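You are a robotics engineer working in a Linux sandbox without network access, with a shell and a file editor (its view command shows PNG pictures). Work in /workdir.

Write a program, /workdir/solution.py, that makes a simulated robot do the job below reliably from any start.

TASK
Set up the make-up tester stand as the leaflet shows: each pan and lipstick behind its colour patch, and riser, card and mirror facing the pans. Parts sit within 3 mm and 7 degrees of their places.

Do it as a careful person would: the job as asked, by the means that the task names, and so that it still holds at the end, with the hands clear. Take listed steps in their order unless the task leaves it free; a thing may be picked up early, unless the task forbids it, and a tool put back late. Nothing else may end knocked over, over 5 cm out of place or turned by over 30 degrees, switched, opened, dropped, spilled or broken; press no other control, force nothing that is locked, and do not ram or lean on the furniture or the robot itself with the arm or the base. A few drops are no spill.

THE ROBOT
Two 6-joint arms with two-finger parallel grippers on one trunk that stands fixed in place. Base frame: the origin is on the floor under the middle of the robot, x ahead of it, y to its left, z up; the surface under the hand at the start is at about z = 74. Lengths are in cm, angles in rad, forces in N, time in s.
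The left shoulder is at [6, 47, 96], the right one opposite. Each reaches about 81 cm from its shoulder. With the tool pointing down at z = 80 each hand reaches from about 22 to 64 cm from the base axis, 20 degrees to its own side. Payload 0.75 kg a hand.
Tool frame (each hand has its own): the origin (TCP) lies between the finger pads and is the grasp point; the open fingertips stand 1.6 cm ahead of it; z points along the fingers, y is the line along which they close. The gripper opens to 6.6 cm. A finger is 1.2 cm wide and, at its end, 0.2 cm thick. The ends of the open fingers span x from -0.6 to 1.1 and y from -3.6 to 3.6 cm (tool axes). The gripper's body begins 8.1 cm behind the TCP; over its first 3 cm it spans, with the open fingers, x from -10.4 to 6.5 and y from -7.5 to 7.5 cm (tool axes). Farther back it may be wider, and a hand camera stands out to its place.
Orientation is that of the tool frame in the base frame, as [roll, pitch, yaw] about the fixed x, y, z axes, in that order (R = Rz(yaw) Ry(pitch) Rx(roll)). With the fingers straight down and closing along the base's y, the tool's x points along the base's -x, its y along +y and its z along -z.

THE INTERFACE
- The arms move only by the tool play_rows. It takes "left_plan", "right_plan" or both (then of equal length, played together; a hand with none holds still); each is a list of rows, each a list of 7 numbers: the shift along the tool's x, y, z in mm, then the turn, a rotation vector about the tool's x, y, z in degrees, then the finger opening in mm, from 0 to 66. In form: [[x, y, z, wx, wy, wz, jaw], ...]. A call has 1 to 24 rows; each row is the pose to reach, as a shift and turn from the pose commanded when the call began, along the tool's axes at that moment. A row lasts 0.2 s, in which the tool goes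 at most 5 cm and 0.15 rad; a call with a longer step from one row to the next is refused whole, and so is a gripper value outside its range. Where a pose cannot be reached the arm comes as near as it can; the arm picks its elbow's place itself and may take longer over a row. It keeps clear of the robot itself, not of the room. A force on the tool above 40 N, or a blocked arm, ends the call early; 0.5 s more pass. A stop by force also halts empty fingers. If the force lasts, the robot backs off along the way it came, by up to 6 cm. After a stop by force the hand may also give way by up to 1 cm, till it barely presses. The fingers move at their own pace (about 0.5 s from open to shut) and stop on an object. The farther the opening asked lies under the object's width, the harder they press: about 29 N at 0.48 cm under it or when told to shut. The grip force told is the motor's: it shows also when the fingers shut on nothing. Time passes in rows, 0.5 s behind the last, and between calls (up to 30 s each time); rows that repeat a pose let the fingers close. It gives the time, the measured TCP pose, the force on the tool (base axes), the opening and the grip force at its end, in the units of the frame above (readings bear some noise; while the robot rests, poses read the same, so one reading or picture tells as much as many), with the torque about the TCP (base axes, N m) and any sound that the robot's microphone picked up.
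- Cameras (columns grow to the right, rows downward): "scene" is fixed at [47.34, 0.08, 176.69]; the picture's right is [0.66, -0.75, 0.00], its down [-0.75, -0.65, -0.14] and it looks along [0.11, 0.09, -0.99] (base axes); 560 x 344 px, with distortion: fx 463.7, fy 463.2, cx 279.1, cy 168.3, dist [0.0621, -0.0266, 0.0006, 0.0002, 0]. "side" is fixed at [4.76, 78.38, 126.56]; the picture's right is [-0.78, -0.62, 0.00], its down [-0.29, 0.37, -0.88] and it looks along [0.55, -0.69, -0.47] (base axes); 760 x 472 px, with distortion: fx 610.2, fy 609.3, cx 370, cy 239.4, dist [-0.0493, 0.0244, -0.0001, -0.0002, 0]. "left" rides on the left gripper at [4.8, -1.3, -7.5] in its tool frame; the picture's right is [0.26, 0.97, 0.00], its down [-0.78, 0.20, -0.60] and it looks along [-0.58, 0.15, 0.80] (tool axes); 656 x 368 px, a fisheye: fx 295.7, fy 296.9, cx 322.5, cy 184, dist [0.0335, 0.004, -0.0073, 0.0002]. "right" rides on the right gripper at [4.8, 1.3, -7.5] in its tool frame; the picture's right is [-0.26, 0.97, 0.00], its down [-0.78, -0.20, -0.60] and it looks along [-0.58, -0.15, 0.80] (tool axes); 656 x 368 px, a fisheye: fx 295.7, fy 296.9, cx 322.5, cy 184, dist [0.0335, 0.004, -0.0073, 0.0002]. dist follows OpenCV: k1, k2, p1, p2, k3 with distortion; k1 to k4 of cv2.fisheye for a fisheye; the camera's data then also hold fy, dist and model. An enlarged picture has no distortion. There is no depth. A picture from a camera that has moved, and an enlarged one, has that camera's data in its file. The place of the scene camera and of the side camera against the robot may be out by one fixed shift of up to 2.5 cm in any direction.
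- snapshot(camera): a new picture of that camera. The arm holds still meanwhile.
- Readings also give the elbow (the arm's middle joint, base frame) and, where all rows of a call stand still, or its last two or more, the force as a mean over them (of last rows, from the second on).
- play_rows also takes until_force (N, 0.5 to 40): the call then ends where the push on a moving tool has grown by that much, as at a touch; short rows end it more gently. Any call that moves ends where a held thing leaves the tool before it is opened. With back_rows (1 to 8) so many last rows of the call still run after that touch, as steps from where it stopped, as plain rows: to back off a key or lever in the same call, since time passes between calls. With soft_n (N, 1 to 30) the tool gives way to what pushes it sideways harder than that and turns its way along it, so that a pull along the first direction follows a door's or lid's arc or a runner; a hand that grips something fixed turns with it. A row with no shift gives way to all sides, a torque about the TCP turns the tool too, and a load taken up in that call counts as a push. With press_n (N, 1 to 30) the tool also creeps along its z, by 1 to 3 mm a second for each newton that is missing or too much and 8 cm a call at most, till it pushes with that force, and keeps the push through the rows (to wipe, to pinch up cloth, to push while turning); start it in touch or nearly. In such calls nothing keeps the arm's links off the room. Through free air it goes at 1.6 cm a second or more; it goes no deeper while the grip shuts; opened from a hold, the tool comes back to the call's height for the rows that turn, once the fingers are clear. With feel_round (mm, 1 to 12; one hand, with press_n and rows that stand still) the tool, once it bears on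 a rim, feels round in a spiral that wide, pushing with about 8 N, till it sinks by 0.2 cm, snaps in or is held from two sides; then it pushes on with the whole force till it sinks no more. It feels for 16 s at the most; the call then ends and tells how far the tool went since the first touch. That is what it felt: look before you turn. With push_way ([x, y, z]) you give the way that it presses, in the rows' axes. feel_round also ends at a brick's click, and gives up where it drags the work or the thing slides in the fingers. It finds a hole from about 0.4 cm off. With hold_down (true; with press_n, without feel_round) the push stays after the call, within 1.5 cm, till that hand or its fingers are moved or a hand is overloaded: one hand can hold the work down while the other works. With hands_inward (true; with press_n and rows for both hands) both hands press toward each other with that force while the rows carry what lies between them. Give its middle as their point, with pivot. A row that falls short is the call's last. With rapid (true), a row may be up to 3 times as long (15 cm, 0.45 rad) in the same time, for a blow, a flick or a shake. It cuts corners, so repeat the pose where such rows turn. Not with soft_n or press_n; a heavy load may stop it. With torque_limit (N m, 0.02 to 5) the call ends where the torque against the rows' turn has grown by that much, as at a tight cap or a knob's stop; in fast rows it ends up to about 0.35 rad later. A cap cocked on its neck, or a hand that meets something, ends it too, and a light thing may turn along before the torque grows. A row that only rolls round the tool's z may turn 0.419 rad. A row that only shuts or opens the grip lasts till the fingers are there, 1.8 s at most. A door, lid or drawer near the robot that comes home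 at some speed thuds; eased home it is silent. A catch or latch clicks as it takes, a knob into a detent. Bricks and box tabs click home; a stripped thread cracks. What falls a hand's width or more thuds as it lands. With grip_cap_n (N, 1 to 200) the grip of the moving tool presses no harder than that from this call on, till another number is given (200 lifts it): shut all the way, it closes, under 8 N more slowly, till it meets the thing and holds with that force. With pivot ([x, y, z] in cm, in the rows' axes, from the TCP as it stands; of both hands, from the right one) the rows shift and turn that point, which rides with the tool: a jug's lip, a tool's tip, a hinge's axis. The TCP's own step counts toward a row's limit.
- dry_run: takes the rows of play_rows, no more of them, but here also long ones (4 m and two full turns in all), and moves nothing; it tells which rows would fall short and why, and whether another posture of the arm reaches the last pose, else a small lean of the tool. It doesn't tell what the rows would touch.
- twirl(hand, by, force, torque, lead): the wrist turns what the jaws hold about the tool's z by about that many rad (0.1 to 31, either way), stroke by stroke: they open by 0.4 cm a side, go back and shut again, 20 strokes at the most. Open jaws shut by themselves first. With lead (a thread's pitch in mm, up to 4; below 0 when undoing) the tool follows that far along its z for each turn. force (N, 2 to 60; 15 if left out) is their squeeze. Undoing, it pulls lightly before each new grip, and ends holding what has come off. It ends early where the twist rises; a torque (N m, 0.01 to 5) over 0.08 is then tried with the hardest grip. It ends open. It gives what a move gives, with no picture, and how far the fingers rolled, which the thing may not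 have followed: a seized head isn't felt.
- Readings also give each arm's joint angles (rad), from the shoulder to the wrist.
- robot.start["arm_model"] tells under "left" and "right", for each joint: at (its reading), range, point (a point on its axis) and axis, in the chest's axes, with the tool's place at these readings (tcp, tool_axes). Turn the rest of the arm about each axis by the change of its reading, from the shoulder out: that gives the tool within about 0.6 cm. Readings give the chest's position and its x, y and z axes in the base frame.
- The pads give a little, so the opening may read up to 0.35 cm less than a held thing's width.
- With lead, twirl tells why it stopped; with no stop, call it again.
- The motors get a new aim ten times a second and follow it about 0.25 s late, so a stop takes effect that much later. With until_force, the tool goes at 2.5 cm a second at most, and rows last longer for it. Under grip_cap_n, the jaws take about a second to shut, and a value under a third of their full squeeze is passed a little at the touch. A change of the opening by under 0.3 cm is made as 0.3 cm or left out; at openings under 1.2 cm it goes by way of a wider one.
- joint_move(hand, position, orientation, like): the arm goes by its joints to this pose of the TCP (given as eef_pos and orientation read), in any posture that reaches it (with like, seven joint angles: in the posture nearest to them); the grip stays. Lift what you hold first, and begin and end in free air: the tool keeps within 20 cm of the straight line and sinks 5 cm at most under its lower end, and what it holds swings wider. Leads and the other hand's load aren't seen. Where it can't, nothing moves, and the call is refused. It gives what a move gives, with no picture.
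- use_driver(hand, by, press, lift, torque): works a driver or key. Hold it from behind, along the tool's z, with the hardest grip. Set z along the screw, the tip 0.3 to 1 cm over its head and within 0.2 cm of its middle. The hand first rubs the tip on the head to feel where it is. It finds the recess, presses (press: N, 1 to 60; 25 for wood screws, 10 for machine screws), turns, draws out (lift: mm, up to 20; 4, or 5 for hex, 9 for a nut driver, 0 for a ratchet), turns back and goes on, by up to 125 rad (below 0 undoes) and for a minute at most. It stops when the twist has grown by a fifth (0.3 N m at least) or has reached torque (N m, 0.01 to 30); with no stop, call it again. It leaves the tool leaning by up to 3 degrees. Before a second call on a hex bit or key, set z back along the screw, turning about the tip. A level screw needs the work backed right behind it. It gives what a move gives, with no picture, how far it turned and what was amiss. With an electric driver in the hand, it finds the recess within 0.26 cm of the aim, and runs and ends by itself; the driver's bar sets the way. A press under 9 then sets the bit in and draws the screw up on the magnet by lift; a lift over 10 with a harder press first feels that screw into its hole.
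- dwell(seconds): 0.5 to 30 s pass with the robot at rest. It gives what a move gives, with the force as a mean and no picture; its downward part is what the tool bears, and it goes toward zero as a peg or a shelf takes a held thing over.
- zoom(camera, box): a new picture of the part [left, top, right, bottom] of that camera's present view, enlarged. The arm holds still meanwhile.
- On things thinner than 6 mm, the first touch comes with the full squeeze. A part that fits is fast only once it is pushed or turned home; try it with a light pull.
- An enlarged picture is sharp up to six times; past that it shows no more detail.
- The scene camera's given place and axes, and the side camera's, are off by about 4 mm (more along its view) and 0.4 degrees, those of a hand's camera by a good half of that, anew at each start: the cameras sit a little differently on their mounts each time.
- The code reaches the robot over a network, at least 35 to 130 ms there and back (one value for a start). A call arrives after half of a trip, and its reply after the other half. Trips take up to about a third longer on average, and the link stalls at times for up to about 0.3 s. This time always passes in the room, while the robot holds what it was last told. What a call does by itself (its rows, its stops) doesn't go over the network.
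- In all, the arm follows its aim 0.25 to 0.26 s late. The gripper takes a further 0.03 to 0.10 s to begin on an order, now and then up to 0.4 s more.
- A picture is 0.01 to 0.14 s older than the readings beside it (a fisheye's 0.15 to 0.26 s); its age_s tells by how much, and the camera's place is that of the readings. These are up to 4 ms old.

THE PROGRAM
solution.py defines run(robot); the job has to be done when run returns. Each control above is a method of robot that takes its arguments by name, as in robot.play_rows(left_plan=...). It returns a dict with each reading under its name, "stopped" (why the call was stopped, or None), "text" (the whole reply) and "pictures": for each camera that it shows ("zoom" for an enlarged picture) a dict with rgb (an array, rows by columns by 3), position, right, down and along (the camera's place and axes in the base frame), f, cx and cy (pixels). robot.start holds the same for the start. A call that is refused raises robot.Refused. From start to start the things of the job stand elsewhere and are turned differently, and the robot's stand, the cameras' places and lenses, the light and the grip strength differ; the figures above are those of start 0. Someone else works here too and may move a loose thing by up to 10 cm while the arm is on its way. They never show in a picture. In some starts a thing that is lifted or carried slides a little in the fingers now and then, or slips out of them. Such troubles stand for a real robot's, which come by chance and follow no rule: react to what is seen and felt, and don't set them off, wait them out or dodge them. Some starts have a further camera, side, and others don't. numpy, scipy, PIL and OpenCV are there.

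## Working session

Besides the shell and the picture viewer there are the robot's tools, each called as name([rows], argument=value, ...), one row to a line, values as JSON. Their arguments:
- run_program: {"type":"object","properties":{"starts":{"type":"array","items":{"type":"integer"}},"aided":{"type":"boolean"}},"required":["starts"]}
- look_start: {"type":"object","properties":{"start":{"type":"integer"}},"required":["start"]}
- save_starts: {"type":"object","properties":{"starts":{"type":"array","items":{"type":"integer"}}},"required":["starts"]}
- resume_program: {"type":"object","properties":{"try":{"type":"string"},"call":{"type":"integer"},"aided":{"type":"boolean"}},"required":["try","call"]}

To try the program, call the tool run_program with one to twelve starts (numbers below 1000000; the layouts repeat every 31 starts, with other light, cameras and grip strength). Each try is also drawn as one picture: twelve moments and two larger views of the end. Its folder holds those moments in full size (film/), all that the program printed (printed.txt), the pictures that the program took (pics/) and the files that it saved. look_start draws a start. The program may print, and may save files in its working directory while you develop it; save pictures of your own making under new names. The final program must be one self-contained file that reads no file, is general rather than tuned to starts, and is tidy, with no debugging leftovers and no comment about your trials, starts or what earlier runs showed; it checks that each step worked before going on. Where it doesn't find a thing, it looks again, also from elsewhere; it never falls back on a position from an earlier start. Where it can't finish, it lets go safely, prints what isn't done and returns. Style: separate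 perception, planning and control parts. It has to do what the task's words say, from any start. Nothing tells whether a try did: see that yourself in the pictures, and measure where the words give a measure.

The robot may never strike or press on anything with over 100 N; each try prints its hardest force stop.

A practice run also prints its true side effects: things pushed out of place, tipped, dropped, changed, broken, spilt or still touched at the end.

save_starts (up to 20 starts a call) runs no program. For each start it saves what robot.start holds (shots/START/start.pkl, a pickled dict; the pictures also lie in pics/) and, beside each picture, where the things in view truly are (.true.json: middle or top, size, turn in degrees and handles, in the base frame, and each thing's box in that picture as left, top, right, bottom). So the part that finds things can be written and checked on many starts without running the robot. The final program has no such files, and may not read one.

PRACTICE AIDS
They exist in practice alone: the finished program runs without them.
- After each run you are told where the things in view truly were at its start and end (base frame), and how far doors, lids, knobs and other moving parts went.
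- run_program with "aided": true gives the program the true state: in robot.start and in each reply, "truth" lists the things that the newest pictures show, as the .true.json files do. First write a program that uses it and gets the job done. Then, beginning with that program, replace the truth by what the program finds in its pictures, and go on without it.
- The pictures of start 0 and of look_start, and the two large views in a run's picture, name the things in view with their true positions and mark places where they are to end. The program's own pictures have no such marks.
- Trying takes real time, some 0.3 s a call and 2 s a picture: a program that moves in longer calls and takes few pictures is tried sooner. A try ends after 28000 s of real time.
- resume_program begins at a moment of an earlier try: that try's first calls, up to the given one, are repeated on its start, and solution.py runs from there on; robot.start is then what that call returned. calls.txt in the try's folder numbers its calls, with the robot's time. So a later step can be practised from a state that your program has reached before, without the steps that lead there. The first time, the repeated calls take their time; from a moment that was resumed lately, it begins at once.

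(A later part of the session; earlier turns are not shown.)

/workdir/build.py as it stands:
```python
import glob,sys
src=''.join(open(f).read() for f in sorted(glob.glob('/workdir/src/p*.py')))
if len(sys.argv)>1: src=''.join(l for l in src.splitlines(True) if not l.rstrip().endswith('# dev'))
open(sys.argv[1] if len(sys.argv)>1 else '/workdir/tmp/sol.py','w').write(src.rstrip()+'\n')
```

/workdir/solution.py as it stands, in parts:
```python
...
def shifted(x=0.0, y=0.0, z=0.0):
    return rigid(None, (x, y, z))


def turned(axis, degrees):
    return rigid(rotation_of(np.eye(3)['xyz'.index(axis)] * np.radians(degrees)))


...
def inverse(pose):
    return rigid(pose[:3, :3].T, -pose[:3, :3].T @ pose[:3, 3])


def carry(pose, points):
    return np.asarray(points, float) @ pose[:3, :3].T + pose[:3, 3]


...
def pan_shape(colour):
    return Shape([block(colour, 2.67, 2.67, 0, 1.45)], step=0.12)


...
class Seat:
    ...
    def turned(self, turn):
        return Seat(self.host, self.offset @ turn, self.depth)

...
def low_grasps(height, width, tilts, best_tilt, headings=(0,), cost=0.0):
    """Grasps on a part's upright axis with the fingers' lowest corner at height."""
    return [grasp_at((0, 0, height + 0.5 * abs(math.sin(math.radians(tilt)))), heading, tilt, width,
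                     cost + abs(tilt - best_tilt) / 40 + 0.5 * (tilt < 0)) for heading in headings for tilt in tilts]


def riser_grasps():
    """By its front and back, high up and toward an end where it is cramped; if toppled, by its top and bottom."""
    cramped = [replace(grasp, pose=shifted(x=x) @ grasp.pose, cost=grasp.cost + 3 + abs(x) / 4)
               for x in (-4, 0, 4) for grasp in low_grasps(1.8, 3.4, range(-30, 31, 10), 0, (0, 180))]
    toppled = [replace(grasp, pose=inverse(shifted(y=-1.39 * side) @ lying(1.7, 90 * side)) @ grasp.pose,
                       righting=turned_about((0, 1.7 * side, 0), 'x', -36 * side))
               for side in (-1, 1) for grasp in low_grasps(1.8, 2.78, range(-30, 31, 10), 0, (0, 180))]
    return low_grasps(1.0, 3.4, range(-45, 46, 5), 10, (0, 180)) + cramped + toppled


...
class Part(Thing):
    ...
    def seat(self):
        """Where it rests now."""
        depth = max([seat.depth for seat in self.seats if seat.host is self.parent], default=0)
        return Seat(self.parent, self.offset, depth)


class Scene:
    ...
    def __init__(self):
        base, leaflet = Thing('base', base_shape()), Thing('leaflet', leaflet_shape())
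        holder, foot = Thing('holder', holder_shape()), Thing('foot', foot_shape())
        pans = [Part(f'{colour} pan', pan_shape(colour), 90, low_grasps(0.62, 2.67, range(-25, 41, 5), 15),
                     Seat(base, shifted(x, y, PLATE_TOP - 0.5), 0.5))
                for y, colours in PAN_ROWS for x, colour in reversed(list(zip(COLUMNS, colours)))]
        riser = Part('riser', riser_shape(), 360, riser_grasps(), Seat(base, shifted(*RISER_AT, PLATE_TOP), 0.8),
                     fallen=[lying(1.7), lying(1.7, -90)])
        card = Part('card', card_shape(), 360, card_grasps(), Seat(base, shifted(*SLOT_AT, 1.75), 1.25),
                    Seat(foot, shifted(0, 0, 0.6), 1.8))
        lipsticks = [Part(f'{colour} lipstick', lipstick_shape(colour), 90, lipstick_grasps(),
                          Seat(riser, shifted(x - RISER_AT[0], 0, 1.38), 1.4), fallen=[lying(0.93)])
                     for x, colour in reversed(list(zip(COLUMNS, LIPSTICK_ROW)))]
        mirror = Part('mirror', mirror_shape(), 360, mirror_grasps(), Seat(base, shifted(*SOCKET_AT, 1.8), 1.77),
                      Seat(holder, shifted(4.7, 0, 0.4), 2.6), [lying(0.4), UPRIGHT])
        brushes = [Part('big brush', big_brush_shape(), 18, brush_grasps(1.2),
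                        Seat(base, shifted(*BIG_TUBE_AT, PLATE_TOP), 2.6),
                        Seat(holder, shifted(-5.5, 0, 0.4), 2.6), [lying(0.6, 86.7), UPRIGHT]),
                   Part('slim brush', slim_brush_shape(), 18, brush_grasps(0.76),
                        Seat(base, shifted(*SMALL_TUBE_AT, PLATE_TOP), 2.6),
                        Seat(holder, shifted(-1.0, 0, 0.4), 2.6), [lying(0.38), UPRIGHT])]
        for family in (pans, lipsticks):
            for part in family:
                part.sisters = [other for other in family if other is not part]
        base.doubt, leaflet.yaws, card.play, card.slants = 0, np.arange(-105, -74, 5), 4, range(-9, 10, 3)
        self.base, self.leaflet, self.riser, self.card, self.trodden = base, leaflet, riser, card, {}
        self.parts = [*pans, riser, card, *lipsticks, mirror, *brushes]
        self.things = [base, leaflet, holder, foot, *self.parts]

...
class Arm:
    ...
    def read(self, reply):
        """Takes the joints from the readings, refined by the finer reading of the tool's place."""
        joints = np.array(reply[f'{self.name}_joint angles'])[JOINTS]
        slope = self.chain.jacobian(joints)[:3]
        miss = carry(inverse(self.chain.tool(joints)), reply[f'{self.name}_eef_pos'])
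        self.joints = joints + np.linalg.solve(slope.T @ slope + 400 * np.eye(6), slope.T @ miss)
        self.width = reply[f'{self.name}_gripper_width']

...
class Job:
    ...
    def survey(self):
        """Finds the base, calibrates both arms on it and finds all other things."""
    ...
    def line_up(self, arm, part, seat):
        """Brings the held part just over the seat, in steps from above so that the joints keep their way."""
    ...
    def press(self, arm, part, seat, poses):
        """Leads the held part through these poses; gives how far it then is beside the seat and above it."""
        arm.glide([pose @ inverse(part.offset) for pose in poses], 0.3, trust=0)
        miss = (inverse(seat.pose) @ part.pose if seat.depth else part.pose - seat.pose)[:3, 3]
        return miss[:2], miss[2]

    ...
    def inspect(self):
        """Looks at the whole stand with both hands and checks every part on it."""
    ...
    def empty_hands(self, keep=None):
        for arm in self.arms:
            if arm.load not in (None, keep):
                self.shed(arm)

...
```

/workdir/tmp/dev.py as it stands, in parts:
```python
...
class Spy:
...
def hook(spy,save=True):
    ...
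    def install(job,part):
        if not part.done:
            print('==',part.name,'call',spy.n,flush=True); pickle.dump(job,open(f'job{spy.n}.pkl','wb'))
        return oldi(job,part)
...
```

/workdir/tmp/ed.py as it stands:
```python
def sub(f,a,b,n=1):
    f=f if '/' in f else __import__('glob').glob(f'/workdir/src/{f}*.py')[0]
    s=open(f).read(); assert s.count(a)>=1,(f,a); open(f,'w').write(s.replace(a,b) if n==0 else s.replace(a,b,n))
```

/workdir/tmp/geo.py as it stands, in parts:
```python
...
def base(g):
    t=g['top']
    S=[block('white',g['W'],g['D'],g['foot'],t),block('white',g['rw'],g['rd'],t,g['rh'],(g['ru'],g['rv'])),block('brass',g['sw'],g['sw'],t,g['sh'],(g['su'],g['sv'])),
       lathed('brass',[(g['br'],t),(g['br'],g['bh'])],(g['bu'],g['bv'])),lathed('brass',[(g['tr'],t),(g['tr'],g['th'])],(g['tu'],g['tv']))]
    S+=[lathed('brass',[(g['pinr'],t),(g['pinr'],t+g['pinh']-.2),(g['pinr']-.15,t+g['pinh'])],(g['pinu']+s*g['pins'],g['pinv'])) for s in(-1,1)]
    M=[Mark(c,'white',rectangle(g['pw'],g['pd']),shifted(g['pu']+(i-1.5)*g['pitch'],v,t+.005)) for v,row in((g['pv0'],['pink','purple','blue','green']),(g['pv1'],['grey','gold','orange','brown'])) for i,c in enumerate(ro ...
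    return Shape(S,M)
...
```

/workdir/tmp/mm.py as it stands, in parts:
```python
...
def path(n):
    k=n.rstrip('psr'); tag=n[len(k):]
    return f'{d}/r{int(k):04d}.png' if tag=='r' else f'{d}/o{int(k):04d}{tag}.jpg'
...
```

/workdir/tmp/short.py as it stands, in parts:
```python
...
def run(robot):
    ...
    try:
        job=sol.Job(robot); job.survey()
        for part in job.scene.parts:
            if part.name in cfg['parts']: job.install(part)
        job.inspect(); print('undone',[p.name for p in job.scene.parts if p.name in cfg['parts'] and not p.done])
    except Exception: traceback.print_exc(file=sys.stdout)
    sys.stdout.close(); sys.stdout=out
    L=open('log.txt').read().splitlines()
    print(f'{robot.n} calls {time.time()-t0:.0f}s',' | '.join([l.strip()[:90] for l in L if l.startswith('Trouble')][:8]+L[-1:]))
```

```bash
cd /workdir && cat > tmp/e.py <<'EOF'
from ed import *
sub('p25','''def riser_grasps():''','''def pan_grasps():
    """Low on its sides or, where it lies askew in its well and leaves no room for that, higher up."""
    tilts = range(-25, 41, 5)
    return low_grasps(0.62, 2.67, tilts, 15) + low_grasps(0.95, 2.67, tilts, 15, cost=4)


def riser_grasps():''')
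sub('p25','''pan_shape(colour), 90, low_grasps(0.62, 2.67, range(-25, 41, 5), 15),
''','''pan_shape(colour), 90, pan_grasps(),
''')
EOF
(cd tmp && python3 e.py) && python3 build.py && cat > tmp/perch.py <<'EOF'
import sys; sys.path.insert(0,'/workdir/tmp')
from dev import *
import traceback,json
def run(robot):
    out=sys.stdout; sys.stdout=open('log.txt','w',buffering=1); t0=time.time()
    st=int(os.getcwd().split('start')[-1])
    robot=Spy(robot); hook(robot); rng=np.random.default_rng(st+1); oldi=sol.Job.insert; oldc=sol.check_seat; oldr=sol.check_rim
    job=sol.Job(robot); names=[p.name for p in job.scene.pans]
    todo={names[i]:(int(rng.choice([0,90,90,180,270,270])),float(rng.uniform(0.2,0.4))) for i in rng.permutation(8)[:5]}
    def insert(job,part,stop):
        if part.name not in todo: return oldi(job,part,stop)
        yaw,d=todo.pop(part.name); arm,seat,base=stop.arm,stop.seat,job.scene.base.pose
        job.line_up(arm,part,seat)
        goal=base@shifted(*carry(turned('z',yaw),(d,0,0)))@inverse(base)@seat.pose
        for h in (1.3,0.9,0.55): job.press(arm,part,seat,[goal@shifted(z=h)])
        print('PERCHED',part.name,yaw,round(d,2)); return True
    def wrap(old,tag):
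        def check(views,scene,part,others):
            if not (part.done and views): return
            old(views,scene,part,others)
            if not part.done: print(tag,part.name)
        return check
    sol.Job.insert=insert; sol.check_seat=wrap(oldc,'FLAGGED'); sol.check_rim=wrap(oldr,'RIM')
    try:
        job.survey()
        for _ in range(2):
            for part in job.scene.pans: job.install(part)
            job.empty_hands(); job.inspect()
            if all(p.done for p in job.scene.pans): break
    except Exception: traceback.print_exc(file=sys.stdout)
    print('undone',[p.name for p in job.scene.pans if not p.done])
    sys.stdout.close(); sys.stdout=out
    L=open('log.txt').read().splitlines()
    print(f'{robot.n} calls {time.time()-t0:.0f}s',' | '.join([l.strip()[:60].replace(' pan','') for l in L if l.startswith(('Trouble','PERCHED','FLAGGED','RIM'))][:30]+L[-1:]))
EOF
cp tmp/perch.py solution.py
```

```text
(no output)
```

run_program(starts=[144,145,146,147,148,166])

```text
start 144: the program ran to its end; ended at 754 s after 289 calls; force stops 0; side effects: none; picture: runs/046_start144/film.png
truly, at the start (base frame, cm): white tester base middle [55.7, 20.3, 76.1], turned -90.0 degrees; black lipstick riser middle [41.2, 25.1, 75.4], turned -110.0 degrees; blue eyeshadow pan middle [44.7, 36.7, 74.7], turned -83.0 degrees; grey eyeshadow pan middle [43.0, 43.0, 74.7], turned 35.0 degrees; brown eyeshadow pan middle [49.4, 36.2, 74.7], turned -76.0 degrees; pink eyeshadow pan middle [48.9, 42.6, 74.7], turned -167.0 degrees; orange eyeshadow pan middle [54.6, 38.5, 74.7], turned -88.0 degrees; green eyeshadow pan middle [54.6, 46.2, 74.7], turned -77.0 degrees; gold eyeshadow pan middle [62.3, 36.6, 74.7], turned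 -99.0 degrees; purple eyeshadow pan middle [60.0, 46.7, 74.7], turned -108.0 degrees; orange tester lipstick middle [39.7, 8.1, 77.7], turned -117.0 degrees; purple tester lipstick middle [52.1, -2.5, 77.7], turned -101.0 degrees; red tester lipstick middle [38.7, 2.8, 77.7], turned -86.0 degrees; pink tester lipstick middle [48.4, -3.1, 77.7], turned -86.0 degrees; big blusher brush middle [58.7, 3.3, 80.9], turned -98.0 degrees; slim eyeshadow brush middle [58.1, -1.2, 80.7], turned -98.0 degrees
truly, at the end (base frame, cm): white tester base middle [55.7, 20.3, 76.1], turned -90.0 degrees; black lipstick riser middle [41.2, 25.1, 75.4], turned -110.0 degrees; blue eyeshadow pan middle [54.6, 21.9, 75.8], turned 0.0 degrees; grey eyeshadow pan middle [50.1, 29.9, 75.8], turned -180.0 degrees; brown eyeshadow pan middle [50.1, 17.8, 75.8], turned -180.0 degrees; pink eyeshadow pan middle [54.6, 29.9, 75.8], turned 0.0 degrees; orange eyeshadow pan middle [50.1, 21.9, 75.8], turned -180.0 degrees; green eyeshadow pan middle [54.6, 17.8, 75.8], turned -90.0 degrees; gold eyeshadow pan middle [50.1, 25.9, 75.8], turned -179.0 degrees; purple eyeshadow pan middle [54.6, 25.8, 75.8], turned -180.0 degrees; orange tester lipstick middle [39.7, 8.1, 77.7], turned -117.0 degrees; purple tester lipstick middle [52.1, -2.5, 77.7], turned -101.0 degrees; red tester lipstick middle [38.7, 2.8, 77.7], turned -86.0 degrees; pink tester lipstick middle [48.4, -3.1, 77.7], turned -86.0 degrees; big blusher brush middle [58.7, 3.3, 80.9], turned -98.0 degrees; slim eyeshadow brush middle [58.1, -1.2, 80.7], turned -98.0 degrees
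289 calls 1141s PERCHED green 270 0.38 | RIM green | PERCHED purple 90 0.38 | RIM purple | PERCHED pink 270 0.35 | PERCHED brown 90 0.26 | PERCHED grey 270 0.25 | undone []

start 145: the program ran to its end; ended at 601 s after 277 calls; force stops 0; side effects: none; picture: runs/046_start145/film.png
truly, at the start (base frame, cm): white tester base middle [53.8, 12.5, 76.1], turned -95.0 degrees; black lipstick riser middle [39.5, 13.1, 75.4], turned -92.0 degrees; blue eyeshadow pan middle [44.4, 29.5, 74.7], turned -86.0 degrees; grey eyeshadow pan middle [39.3, 28.3, 74.7], turned -100.0 degrees; brown eyeshadow pan middle [49.0, 29.6, 74.7], turned -86.0 degrees; pink eyeshadow pan middle [44.5, 36.2, 74.7], turned -86.0 degrees; orange eyeshadow pan middle [57.9, 32.1, 74.7], turned -176.0 degrees; green eyeshadow pan middle [51.9, 35.9, 74.7], turned -64.0 degrees; gold eyeshadow pan middle [63.0, 28.5, 74.7], turned -96.0 degrees; purple eyeshadow pan middle [60.5, 41.5, 74.7], turned -80.0 degrees; orange tester lipstick middle [40.3, -0.7, 77.7], turned 48.0 degrees; purple tester lipstick middle [41.9, -7.7, 77.7], turned -59.0 degrees; red tester lipstick middle [46.6, -6.3, 77.7], turned -77.0 degrees; pink tester lipstick middle [50.5, -12.4, 77.7], turned -65.0 degrees; big blusher brush middle [58.9, -6.1, 80.9], turned -98.0 degrees; slim eyeshadow brush middle [58.3, -10.6, 80.7], turned -98.0 degrees
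truly, at the end (base frame, cm): white tester base middle [53.8, 12.5, 76.1], turned -95.0 degrees; black lipstick riser middle [39.5, 13.1, 75.4], turned -92.0 degrees; blue eyeshadow pan middle [52.8, 14.1, 75.8], turned 176.0 degrees; grey eyeshadow pan middle [49.0, 22.4, 75.8], turned 86.0 degrees; brown eyeshadow pan middle [48.0, 10.4, 75.8], turned -5.0 degrees; pink eyeshadow pan middle [53.5, 22.1, 75.8], turned 86.0 degrees; orange eyeshadow pan middle [48.4, 14.5, 75.8], turned -95.0 degrees; green eyeshadow pan middle [52.6, 10.1, 75.8], turned -95.0 degrees; gold eyeshadow pan middle [48.7, 18.4, 75.8], turned -4.0 degrees; purple eyeshadow pan middle [53.2, 18.0, 75.8], turned -95.0 degrees; orange tester lipstick middle [40.3, -0.7, 77.7], turned 48.0 degrees; purple tester lipstick middle [41.9, -7.7, 77.7], turned -59.0 degrees; red tester lipstick middle [46.6, -6.3, 77.7], turned -77.0 degrees; pink tester lipstick middle [50.5, -12.4, 77.7], turned -65.0 degrees; big blusher brush middle [58.9, -6.1, 80.9], turned -98.0 degrees; slim eyeshadow brush middle [58.3, -10.6, 80.7], turned -98.0 degrees
277 calls 887s PERCHED green 270 0.22 | PERCHED purple 270 0.21 | PERCHED orange 0 0.34 | RIM orange | PERCHED gold 0 0.39 | RIM gold | PERCHED grey 90 0.22 | undone []

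start 146: the program ran to its end; ended at 667 s after 305 calls; force stops 0; side effects: none; picture: runs/046_start146/film.png
truly, at the start (base frame, cm): white tester base middle [57.0, 13.8, 76.1], turned -90.0 degrees; black lipstick riser middle [41.4, 10.3, 75.4], turned -79.0 degrees; blue eyeshadow pan middle [42.4, 30.9, 74.7], turned -94.0 degrees; grey eyeshadow pan middle [41.6, 41.2, 74.7], turned -103.0 degrees; brown eyeshadow pan middle [42.5, 25.7, 74.7], turned -43.0 degrees; pink eyeshadow pan middle [48.8, 29.8, 74.7], turned -84.0 degrees; orange eyeshadow pan middle [57.4, 29.3, 74.7], turned -99.0 degrees; green eyeshadow pan middle [57.3, 38.9, 74.7], turned -66.0 degrees; gold eyeshadow pan middle [62.0, 30.0, 74.7], turned -92.0 degrees; purple eyeshadow pan middle [67.0, 42.1, 74.7], turned -64.0 degrees; orange tester lipstick middle [40.9, -7.4, 77.7], turned 6.0 degrees; purple tester lipstick middle [50.9, -16.5, 77.7], turned 7.0 degrees; red tester lipstick middle [45.9, -7.6, 77.7], turned -95.0 degrees; pink tester lipstick middle [41.6, -3.2, 77.7], turned -76.0 degrees; big blusher brush middle [58.6, -9.0, 80.9], turned -103.0 degrees; slim eyeshadow brush middle [57.6, -13.4, 80.7], turned -103.0 degrees
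truly, at the end (base frame, cm): white tester base middle [57.0, 13.8, 76.1], turned -90.0 degrees; black lipstick riser middle [41.4, 10.3, 75.4], turned -79.0 degrees; blue eyeshadow pan middle [55.8, 15.3, 75.8], turned 90.0 degrees; grey eyeshadow pan middle [51.3, 23.2, 75.8], turned 90.0 degrees; brown eyeshadow pan middle [51.3, 11.3, 75.8], turned -90.0 degrees; pink eyeshadow pan middle [55.8, 23.3, 75.8], turned -90.0 degrees; orange eyeshadow pan middle [51.3, 15.3, 75.8], turned -179.0 degrees; green eyeshadow pan middle [55.8, 11.3, 75.8], turned 0.0 degrees; gold eyeshadow pan middle [51.3, 19.3, 75.8], turned -180.0 degrees; purple eyeshadow pan middle [55.8, 19.3, 75.8], turned -180.0 degrees; orange tester lipstick middle [40.9, -7.4, 77.7], turned 6.0 degrees; purple tester lipstick middle [50.9, -16.5, 77.7], turned 7.0 degrees; red tester lipstick middle [45.9, -7.6, 77.7], turned -95.0 degrees; pink tester lipstick middle [41.6, -3.2, 77.7], turned -76.0 degrees; big blusher brush middle [58.6, -9.0, 80.9], turned -103.0 degrees; slim eyeshadow brush middle [57.6, -13.4, 80.7], turned -103.0 degrees
305 calls 969s PERCHED purple 180 0.22 | PERCHED pink 90 0.34 | RIM pink | PERCHED brown 270 0.22 | PERCHED gold 90 0.32 | RIM gold | PERCHED grey 180 0.36 | RIM grey | Trouble: the grey has slid in the fingers. | undone []

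start 147: the program ran to its end; ended at 724 s after 336 calls; force stops 0; side effects: none; picture: runs/046_start147/film.png
truly, at the start (base frame, cm): white tester base middle [55.8, 13.8, 76.1], turned -94.0 degrees; black lipstick riser middle [42.4, 10.4, 75.4], turned -88.0 degrees; blue eyeshadow pan middle [40.5, 24.5, 74.7], turned -98.0 degrees; grey eyeshadow pan middle [38.9, 32.5, 74.7], turned -77.0 degrees; brown eyeshadow pan middle [50.9, 31.8, 74.7], turned -85.0 degrees; pink eyeshadow pan middle [42.7, 41.0, 74.7], turned -88.0 degrees; orange eyeshadow pan middle [55.8, 30.8, 74.7], turned -60.0 degrees; green eyeshadow pan middle [47.0, 38.4, 74.7], turned -90.0 degrees; gold eyeshadow pan middle [62.9, 33.4, 74.7], turned -111.0 degrees; purple eyeshadow pan middle [53.5, 36.6, 74.7], turned -80.0 degrees; orange tester lipstick middle [41.9, -5.9, 77.7], turned -81.0 degrees; purple tester lipstick middle [41.9, -16.4, 77.7], turned -77.0 degrees; red tester lipstick middle [47.6, -5.6, 77.7], turned -94.0 degrees; pink tester lipstick middle [48.9, -11.6, 77.7], turned 137.0 degrees; big blusher brush middle [56.8, -3.1, 80.9], turned -84.0 degrees; slim eyeshadow brush middle [57.2, -7.6, 80.7], turned -84.0 degrees
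truly, at the end (base frame, cm): white tester base middle [55.8, 13.8, 76.1], turned -93.0 degrees; black lipstick riser middle [42.4, 10.4, 75.4], turned -88.0 degrees; blue eyeshadow pan middle [54.8, 15.3, 75.8], turned 87.0 degrees; grey eyeshadow pan middle [50.7, 23.6, 75.8], turned 86.0 degrees; brown eyeshadow pan middle [50.0, 11.6, 75.8], turned -4.0 degrees; pink eyeshadow pan middle [55.3, 23.4, 75.8], turned 87.0 degrees; orange eyeshadow pan middle [50.3, 15.6, 75.8], turned 177.0 degrees; green eyeshadow pan middle [54.5, 11.4, 75.8], turned 176.0 degrees; gold eyeshadow pan middle [50.5, 19.6, 75.8], turned 177.0 degrees; purple eyeshadow pan middle [55.0, 19.4, 75.8], turned 177.0 degrees; orange tester lipstick middle [41.9, -5.9, 77.7], turned -81.0 degrees; purple tester lipstick middle [41.9, -16.4, 77.7], turned -77.0 degrees; red tester lipstick middle [47.6, -5.6, 77.7], turned -94.0 degrees; pink tester lipstick middle [48.9, -11.6, 77.7], turned 137.0 degrees; big blusher brush middle [56.8, -3.1, 80.9], turned -84.0 degrees; slim eyeshadow brush middle [57.2, -7.6, 80.7], turned -84.0 degrees
336 calls 1070s PERCHED pink 90 0.33 | RIM pink | PERCHED brown 180 0.32 | RIM brown | PERCHED orange 180 0.37 | RIM orange | Trouble: the riser is not where it was. | PERCHED gold 90 0.4 | RIM gold | PERCHED grey 270 0.24 | RIM grey | undone []

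start 148: the program ran to its end; ended at 690 s after 318 calls; force stops 0; side effects: none; picture: runs/046_start148/film.png
truly, at the start (base frame, cm): white tester base middle [53.6, 15.8, 76.1], turned -91.0 degrees; black lipstick riser middle [40.1, 8.1, 75.4], turned -87.0 degrees; blue eyeshadow pan middle [40.9, 22.4, 74.7], turned -63.0 degrees; grey eyeshadow pan middle [43.4, 45.3, 74.7], turned 143.0 degrees; brown eyeshadow pan middle [40.1, 31.3, 74.7], turned -101.0 degrees; pink eyeshadow pan middle [43.3, 39.8, 74.7], turned -116.0 degrees; orange eyeshadow pan middle [52.2, 32.6, 74.7], turned -17.0 degrees; green eyeshadow pan middle [50.5, 42.0, 74.7], turned -69.0 degrees; gold eyeshadow pan middle [58.9, 33.3, 74.7], turned -100.0 degrees; purple eyeshadow pan middle [64.5, 42.4, 74.7], turned -60.0 degrees; orange tester lipstick middle [44.6, -6.0, 77.7], turned -65.0 degrees; purple tester lipstick middle [40.5, -10.2, 77.7], turned -86.0 degrees; red tester lipstick middle [47.0, -1.4, 77.7], turned -107.0 degrees; pink tester lipstick middle [46.7, -13.7, 77.7], turned -94.0 degrees; big blusher brush middle [56.5, -4.6, 80.9], turned -102.0 degrees; slim eyeshadow brush middle [55.5, -9.0, 80.7], turned -102.0 degrees
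truly, at the end (base frame, cm): white tester base middle [53.6, 15.8, 76.1], turned -91.0 degrees; black lipstick riser middle [40.1, 8.1, 75.4], turned -87.0 degrees; blue eyeshadow pan middle [52.5, 17.4, 75.8], turned -1.0 degrees; grey eyeshadow pan middle [48.1, 25.4, 75.8], turned 179.0 degrees; brown eyeshadow pan middle [48.0, 13.4, 75.8], turned -1.0 degrees; pink eyeshadow pan middle [52.5, 25.4, 75.8], turned 90.0 degrees; orange eyeshadow pan middle [48.0, 17.4, 75.8], turned 0.0 degrees; green eyeshadow pan middle [52.5, 13.4, 75.8], turned 179.0 degrees; gold eyeshadow pan middle [48.1, 21.4, 75.8], turned 179.0 degrees; purple eyeshadow pan middle [52.5, 21.4, 75.8], turned 180.0 degrees; orange tester lipstick middle [44.6, -6.0, 77.7], turned -65.0 degrees; purple tester lipstick middle [40.5, -10.2, 77.7], turned -86.0 degrees; red tester lipstick middle [47.0, -1.4, 77.7], turned -107.0 degrees; pink tester lipstick middle [46.7, -13.7, 77.7], turned -94.0 degrees; big blusher brush middle [56.5, -4.6, 80.9], turned -102.0 degrees; slim eyeshadow brush middle [55.5, -9.0, 80.7], turned -102.0 degrees
318 calls 1019s PERCHED green 270 0.37 | PERCHED pink 270 0.29 | RIM pink | PERCHED orange 90 0.4 | RIM orange | PERCHED gold 180 0.3 | RIM gold | PERCHED grey 270 0.29 | RIM grey | undone []

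start 166: the program ran to its end; ended at 701 s after 332 calls; force stops 0; side effects: none; picture: runs/046_start166/film.png
truly, at the start (base frame, cm): white tester base middle [49.8, 12.5, 76.1], turned -99.0 degrees; black lipstick riser middle [34.6, 14.5, 75.4], turned -83.0 degrees; blue eyeshadow pan middle [34.1, 30.2, 74.7], turned -82.0 degrees; grey eyeshadow pan middle [35.3, 38.5, 74.7], turned -86.0 degrees; brown eyeshadow pan middle [45.7, 32.6, 74.7], turned -51.0 degrees; pink eyeshadow pan middle [53.4, 43.3, 74.7], turned -62.0 degrees; orange eyeshadow pan middle [53.2, 30.3, 74.7], turned -95.0 degrees; green eyeshadow pan middle [38.8, 30.0, 74.7], turned -90.0 degrees; gold eyeshadow pan middle [58.8, 29.3, 74.7], turned -91.0 degrees; purple eyeshadow pan middle [58.0, 36.2, 74.7], turned -108.0 degrees; orange tester lipstick middle [36.1, 3.0, 77.7], turned -112.0 degrees; purple tester lipstick middle [35.5, -8.2, 77.7], turned -125.0 degrees; red tester lipstick middle [40.0, -8.4, 77.7], turned -97.0 degrees; pink tester lipstick middle [34.1, -1.8, 77.7], turned 154.0 degrees; big blusher brush middle [53.7, -9.5, 80.9], turned -107.0 degrees; slim eyeshadow brush middle [52.3, -13.8, 80.7], turned -107.0 degrees
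truly, at the end (base frame, cm): white tester base middle [49.8, 12.5, 76.1], turned -99.0 degrees; black lipstick riser middle [34.6, 14.5, 75.4], turned -83.0 degrees; blue eyeshadow pan middle [48.9, 14.1, 75.8], turned 81.0 degrees; grey eyeshadow pan middle [45.7, 22.7, 75.8], turned -100.0 degrees; brown eyeshadow pan middle [43.8, 10.9, 75.8], turned -9.0 degrees; pink eyeshadow pan middle [50.2, 22.0, 75.8], turned 171.0 degrees; orange eyeshadow pan middle [44.5, 14.8, 75.8], turned 170.0 degrees; green eyeshadow pan middle [48.3, 10.2, 75.8], turned -99.0 degrees; gold eyeshadow pan middle [45.1, 18.8, 75.8], turned 171.0 degrees; purple eyeshadow pan middle [49.6, 18.0, 75.8], turned 171.0 degrees; orange tester lipstick middle [36.1, 3.0, 77.7], turned -112.0 degrees; purple tester lipstick middle [35.5, -8.2, 77.7], turned -125.0 degrees; red tester lipstick middle [40.0, -8.4, 77.7], turned -97.0 degrees; pink tester lipstick middle [34.1, -1.8, 77.7], turned 154.0 degrees; big blusher brush middle [53.7, -9.5, 80.9], turned -107.0 degrees; slim eyeshadow brush middle [52.3, -13.8, 80.7], turned -107.0 degrees
332 calls 1042s PERCHED blue 270 0.26 | PERCHED pink 90 0.27 | RIM pink | PERCHED orange 90 0.3 | RIM orange | PERCHED gold 90 0.38 | RIM gold | PERCHED grey 270 0.31 | RIM grey | undone []
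```

```bash
cd /workdir && grep -h "rim" runs/046_*/log.txt | awk '{d=$4-$7; printf "%.2f ", d}' | tr ' ' '\n' | sort -n | tr '\n' ' '; echo; cp -r src tmp/src_ctx15 && python3 build.py solution.py && python3 -m py_compile solution.py && awk 'length>120' solution.py | wc -l && wc -l solution.py && cp solution.py tmp/final_v2.py && diff tmp/final_v1.py solution.py; grep -n "open(\|pickle\|# dev\|truth" solution.py
```

```text
-0.32 -0.31 -0.30 -0.30 -0.29 -0.28 -0.27 -0.26 -0.26 -0.25 -0.25 -0.25 -0.25 -0.25 -0.24 -0.24 -0.24 -0.24 -0.23 -0.23 -0.23 -0.23 -0.23 -0.23 -0.23 -0.22 -0.22 -0.21 -0.20 -0.20 -0.19 -0.19 -0.19 -0.18 -0.18 -0.16 -0.14 -0.14 -0.13 -0.11 -0.11 -0.11 -0.09 -0.08 -0.06 -0.06 -0.05 0.02 0.05 0.08 0.11 0.18 0.18 0.22 0.23 0.24 0.25 0.27 0.28 0.30 0.33 0.36 0.38 0.43 0.49 0.50 0.66 0.72 
0
2536 solution.py
532a533,538
> def pan_grasps():
>     """Low on its sides or, where it lies askew in its well and leaves no room for that, higher up."""
>     tilts = range(-25, 41, 5)
>     return low_grasps(0.62, 2.67, tilts, 15) + low_grasps(0.95, 2.67, tilts, 15, cost=4)
> 
> 
618c624
<         pans = [Part(f'{colour} pan', pan_shape(colour), 90, low_grasps(0.62, 2.67, range(-25, 41, 5), 15),
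---
>         pans = [Part(f'{colour} pan', pan_shape(colour), 90, pan_grasps(),
641c647
<         self.parts = [*pans, riser, card, *lipsticks, mirror, *brushes]
---
>         self.pans, self.parts = pans, [*pans, riser, card, *lipsticks, mirror, *brushes]
1390a1397,1414
> def check_rim(views, scene, pan, others):
>     """Judges from close views whether a pan that was let go in its well has kept one edge up on the rim."""
>     def fitted(pose, play):
>         fit = Fit(pan.shape, pose, play)
>         fit_shapes(views, [fit], [TABLE, *scene.bodies([pan]), *others], searches=(6, 4, 3))
>         return fit
> 
>     if not (pan.done and views):
>         return
>     pan.doubt, askew = 0.1, shifted(0.25) @ turned_about((-1.335, 0, 0), 'y', -10.8)
>     seated = fitted(pan.expected, pan.spread)
>     perched = max((fitted(pan.home.pose @ turn @ askew, spread(0.1, 0.1, 0.03, 1, 1, 1.5)) for turn in pan.turns),
>                   key=lambda fit: fit.share)
>     if perched.good and perched.share > seated.share + 0.03:
>         pan.put(perched.pose, pan.parent)
>         pan.seated = None
> 
> 
1401c1425
<     astray = length(miss[:2, 3]) > 0.45 or miss[2, 3] > 0.35 or length(vector_of(miss)) > math.radians(9)
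---
>     astray = length(miss[:2, 3]) > 0.45 or miss[2, 3] > 0.35 or length(vector_of(miss)) > math.radians(7)
1404c1428
<     elif astray and free.convincing and (free.share > seated.share + 0.15 or seated.share > 0.75):
---
>     elif astray and free.convincing and free.share * free.seen > 0.9 * seated.share * seated.seen:
2388c2412,2415
<             check_seat(self.look_twice(arm, part), self.scene, part, self.arm_bodies())
---
>             views = self.look_twice(arm, part)
>             if part in self.scene.pans:
>                 check_rim(views, self.scene, part, self.arm_bodies())
>             check_seat(views, self.scene, part, self.arm_bodies())
```

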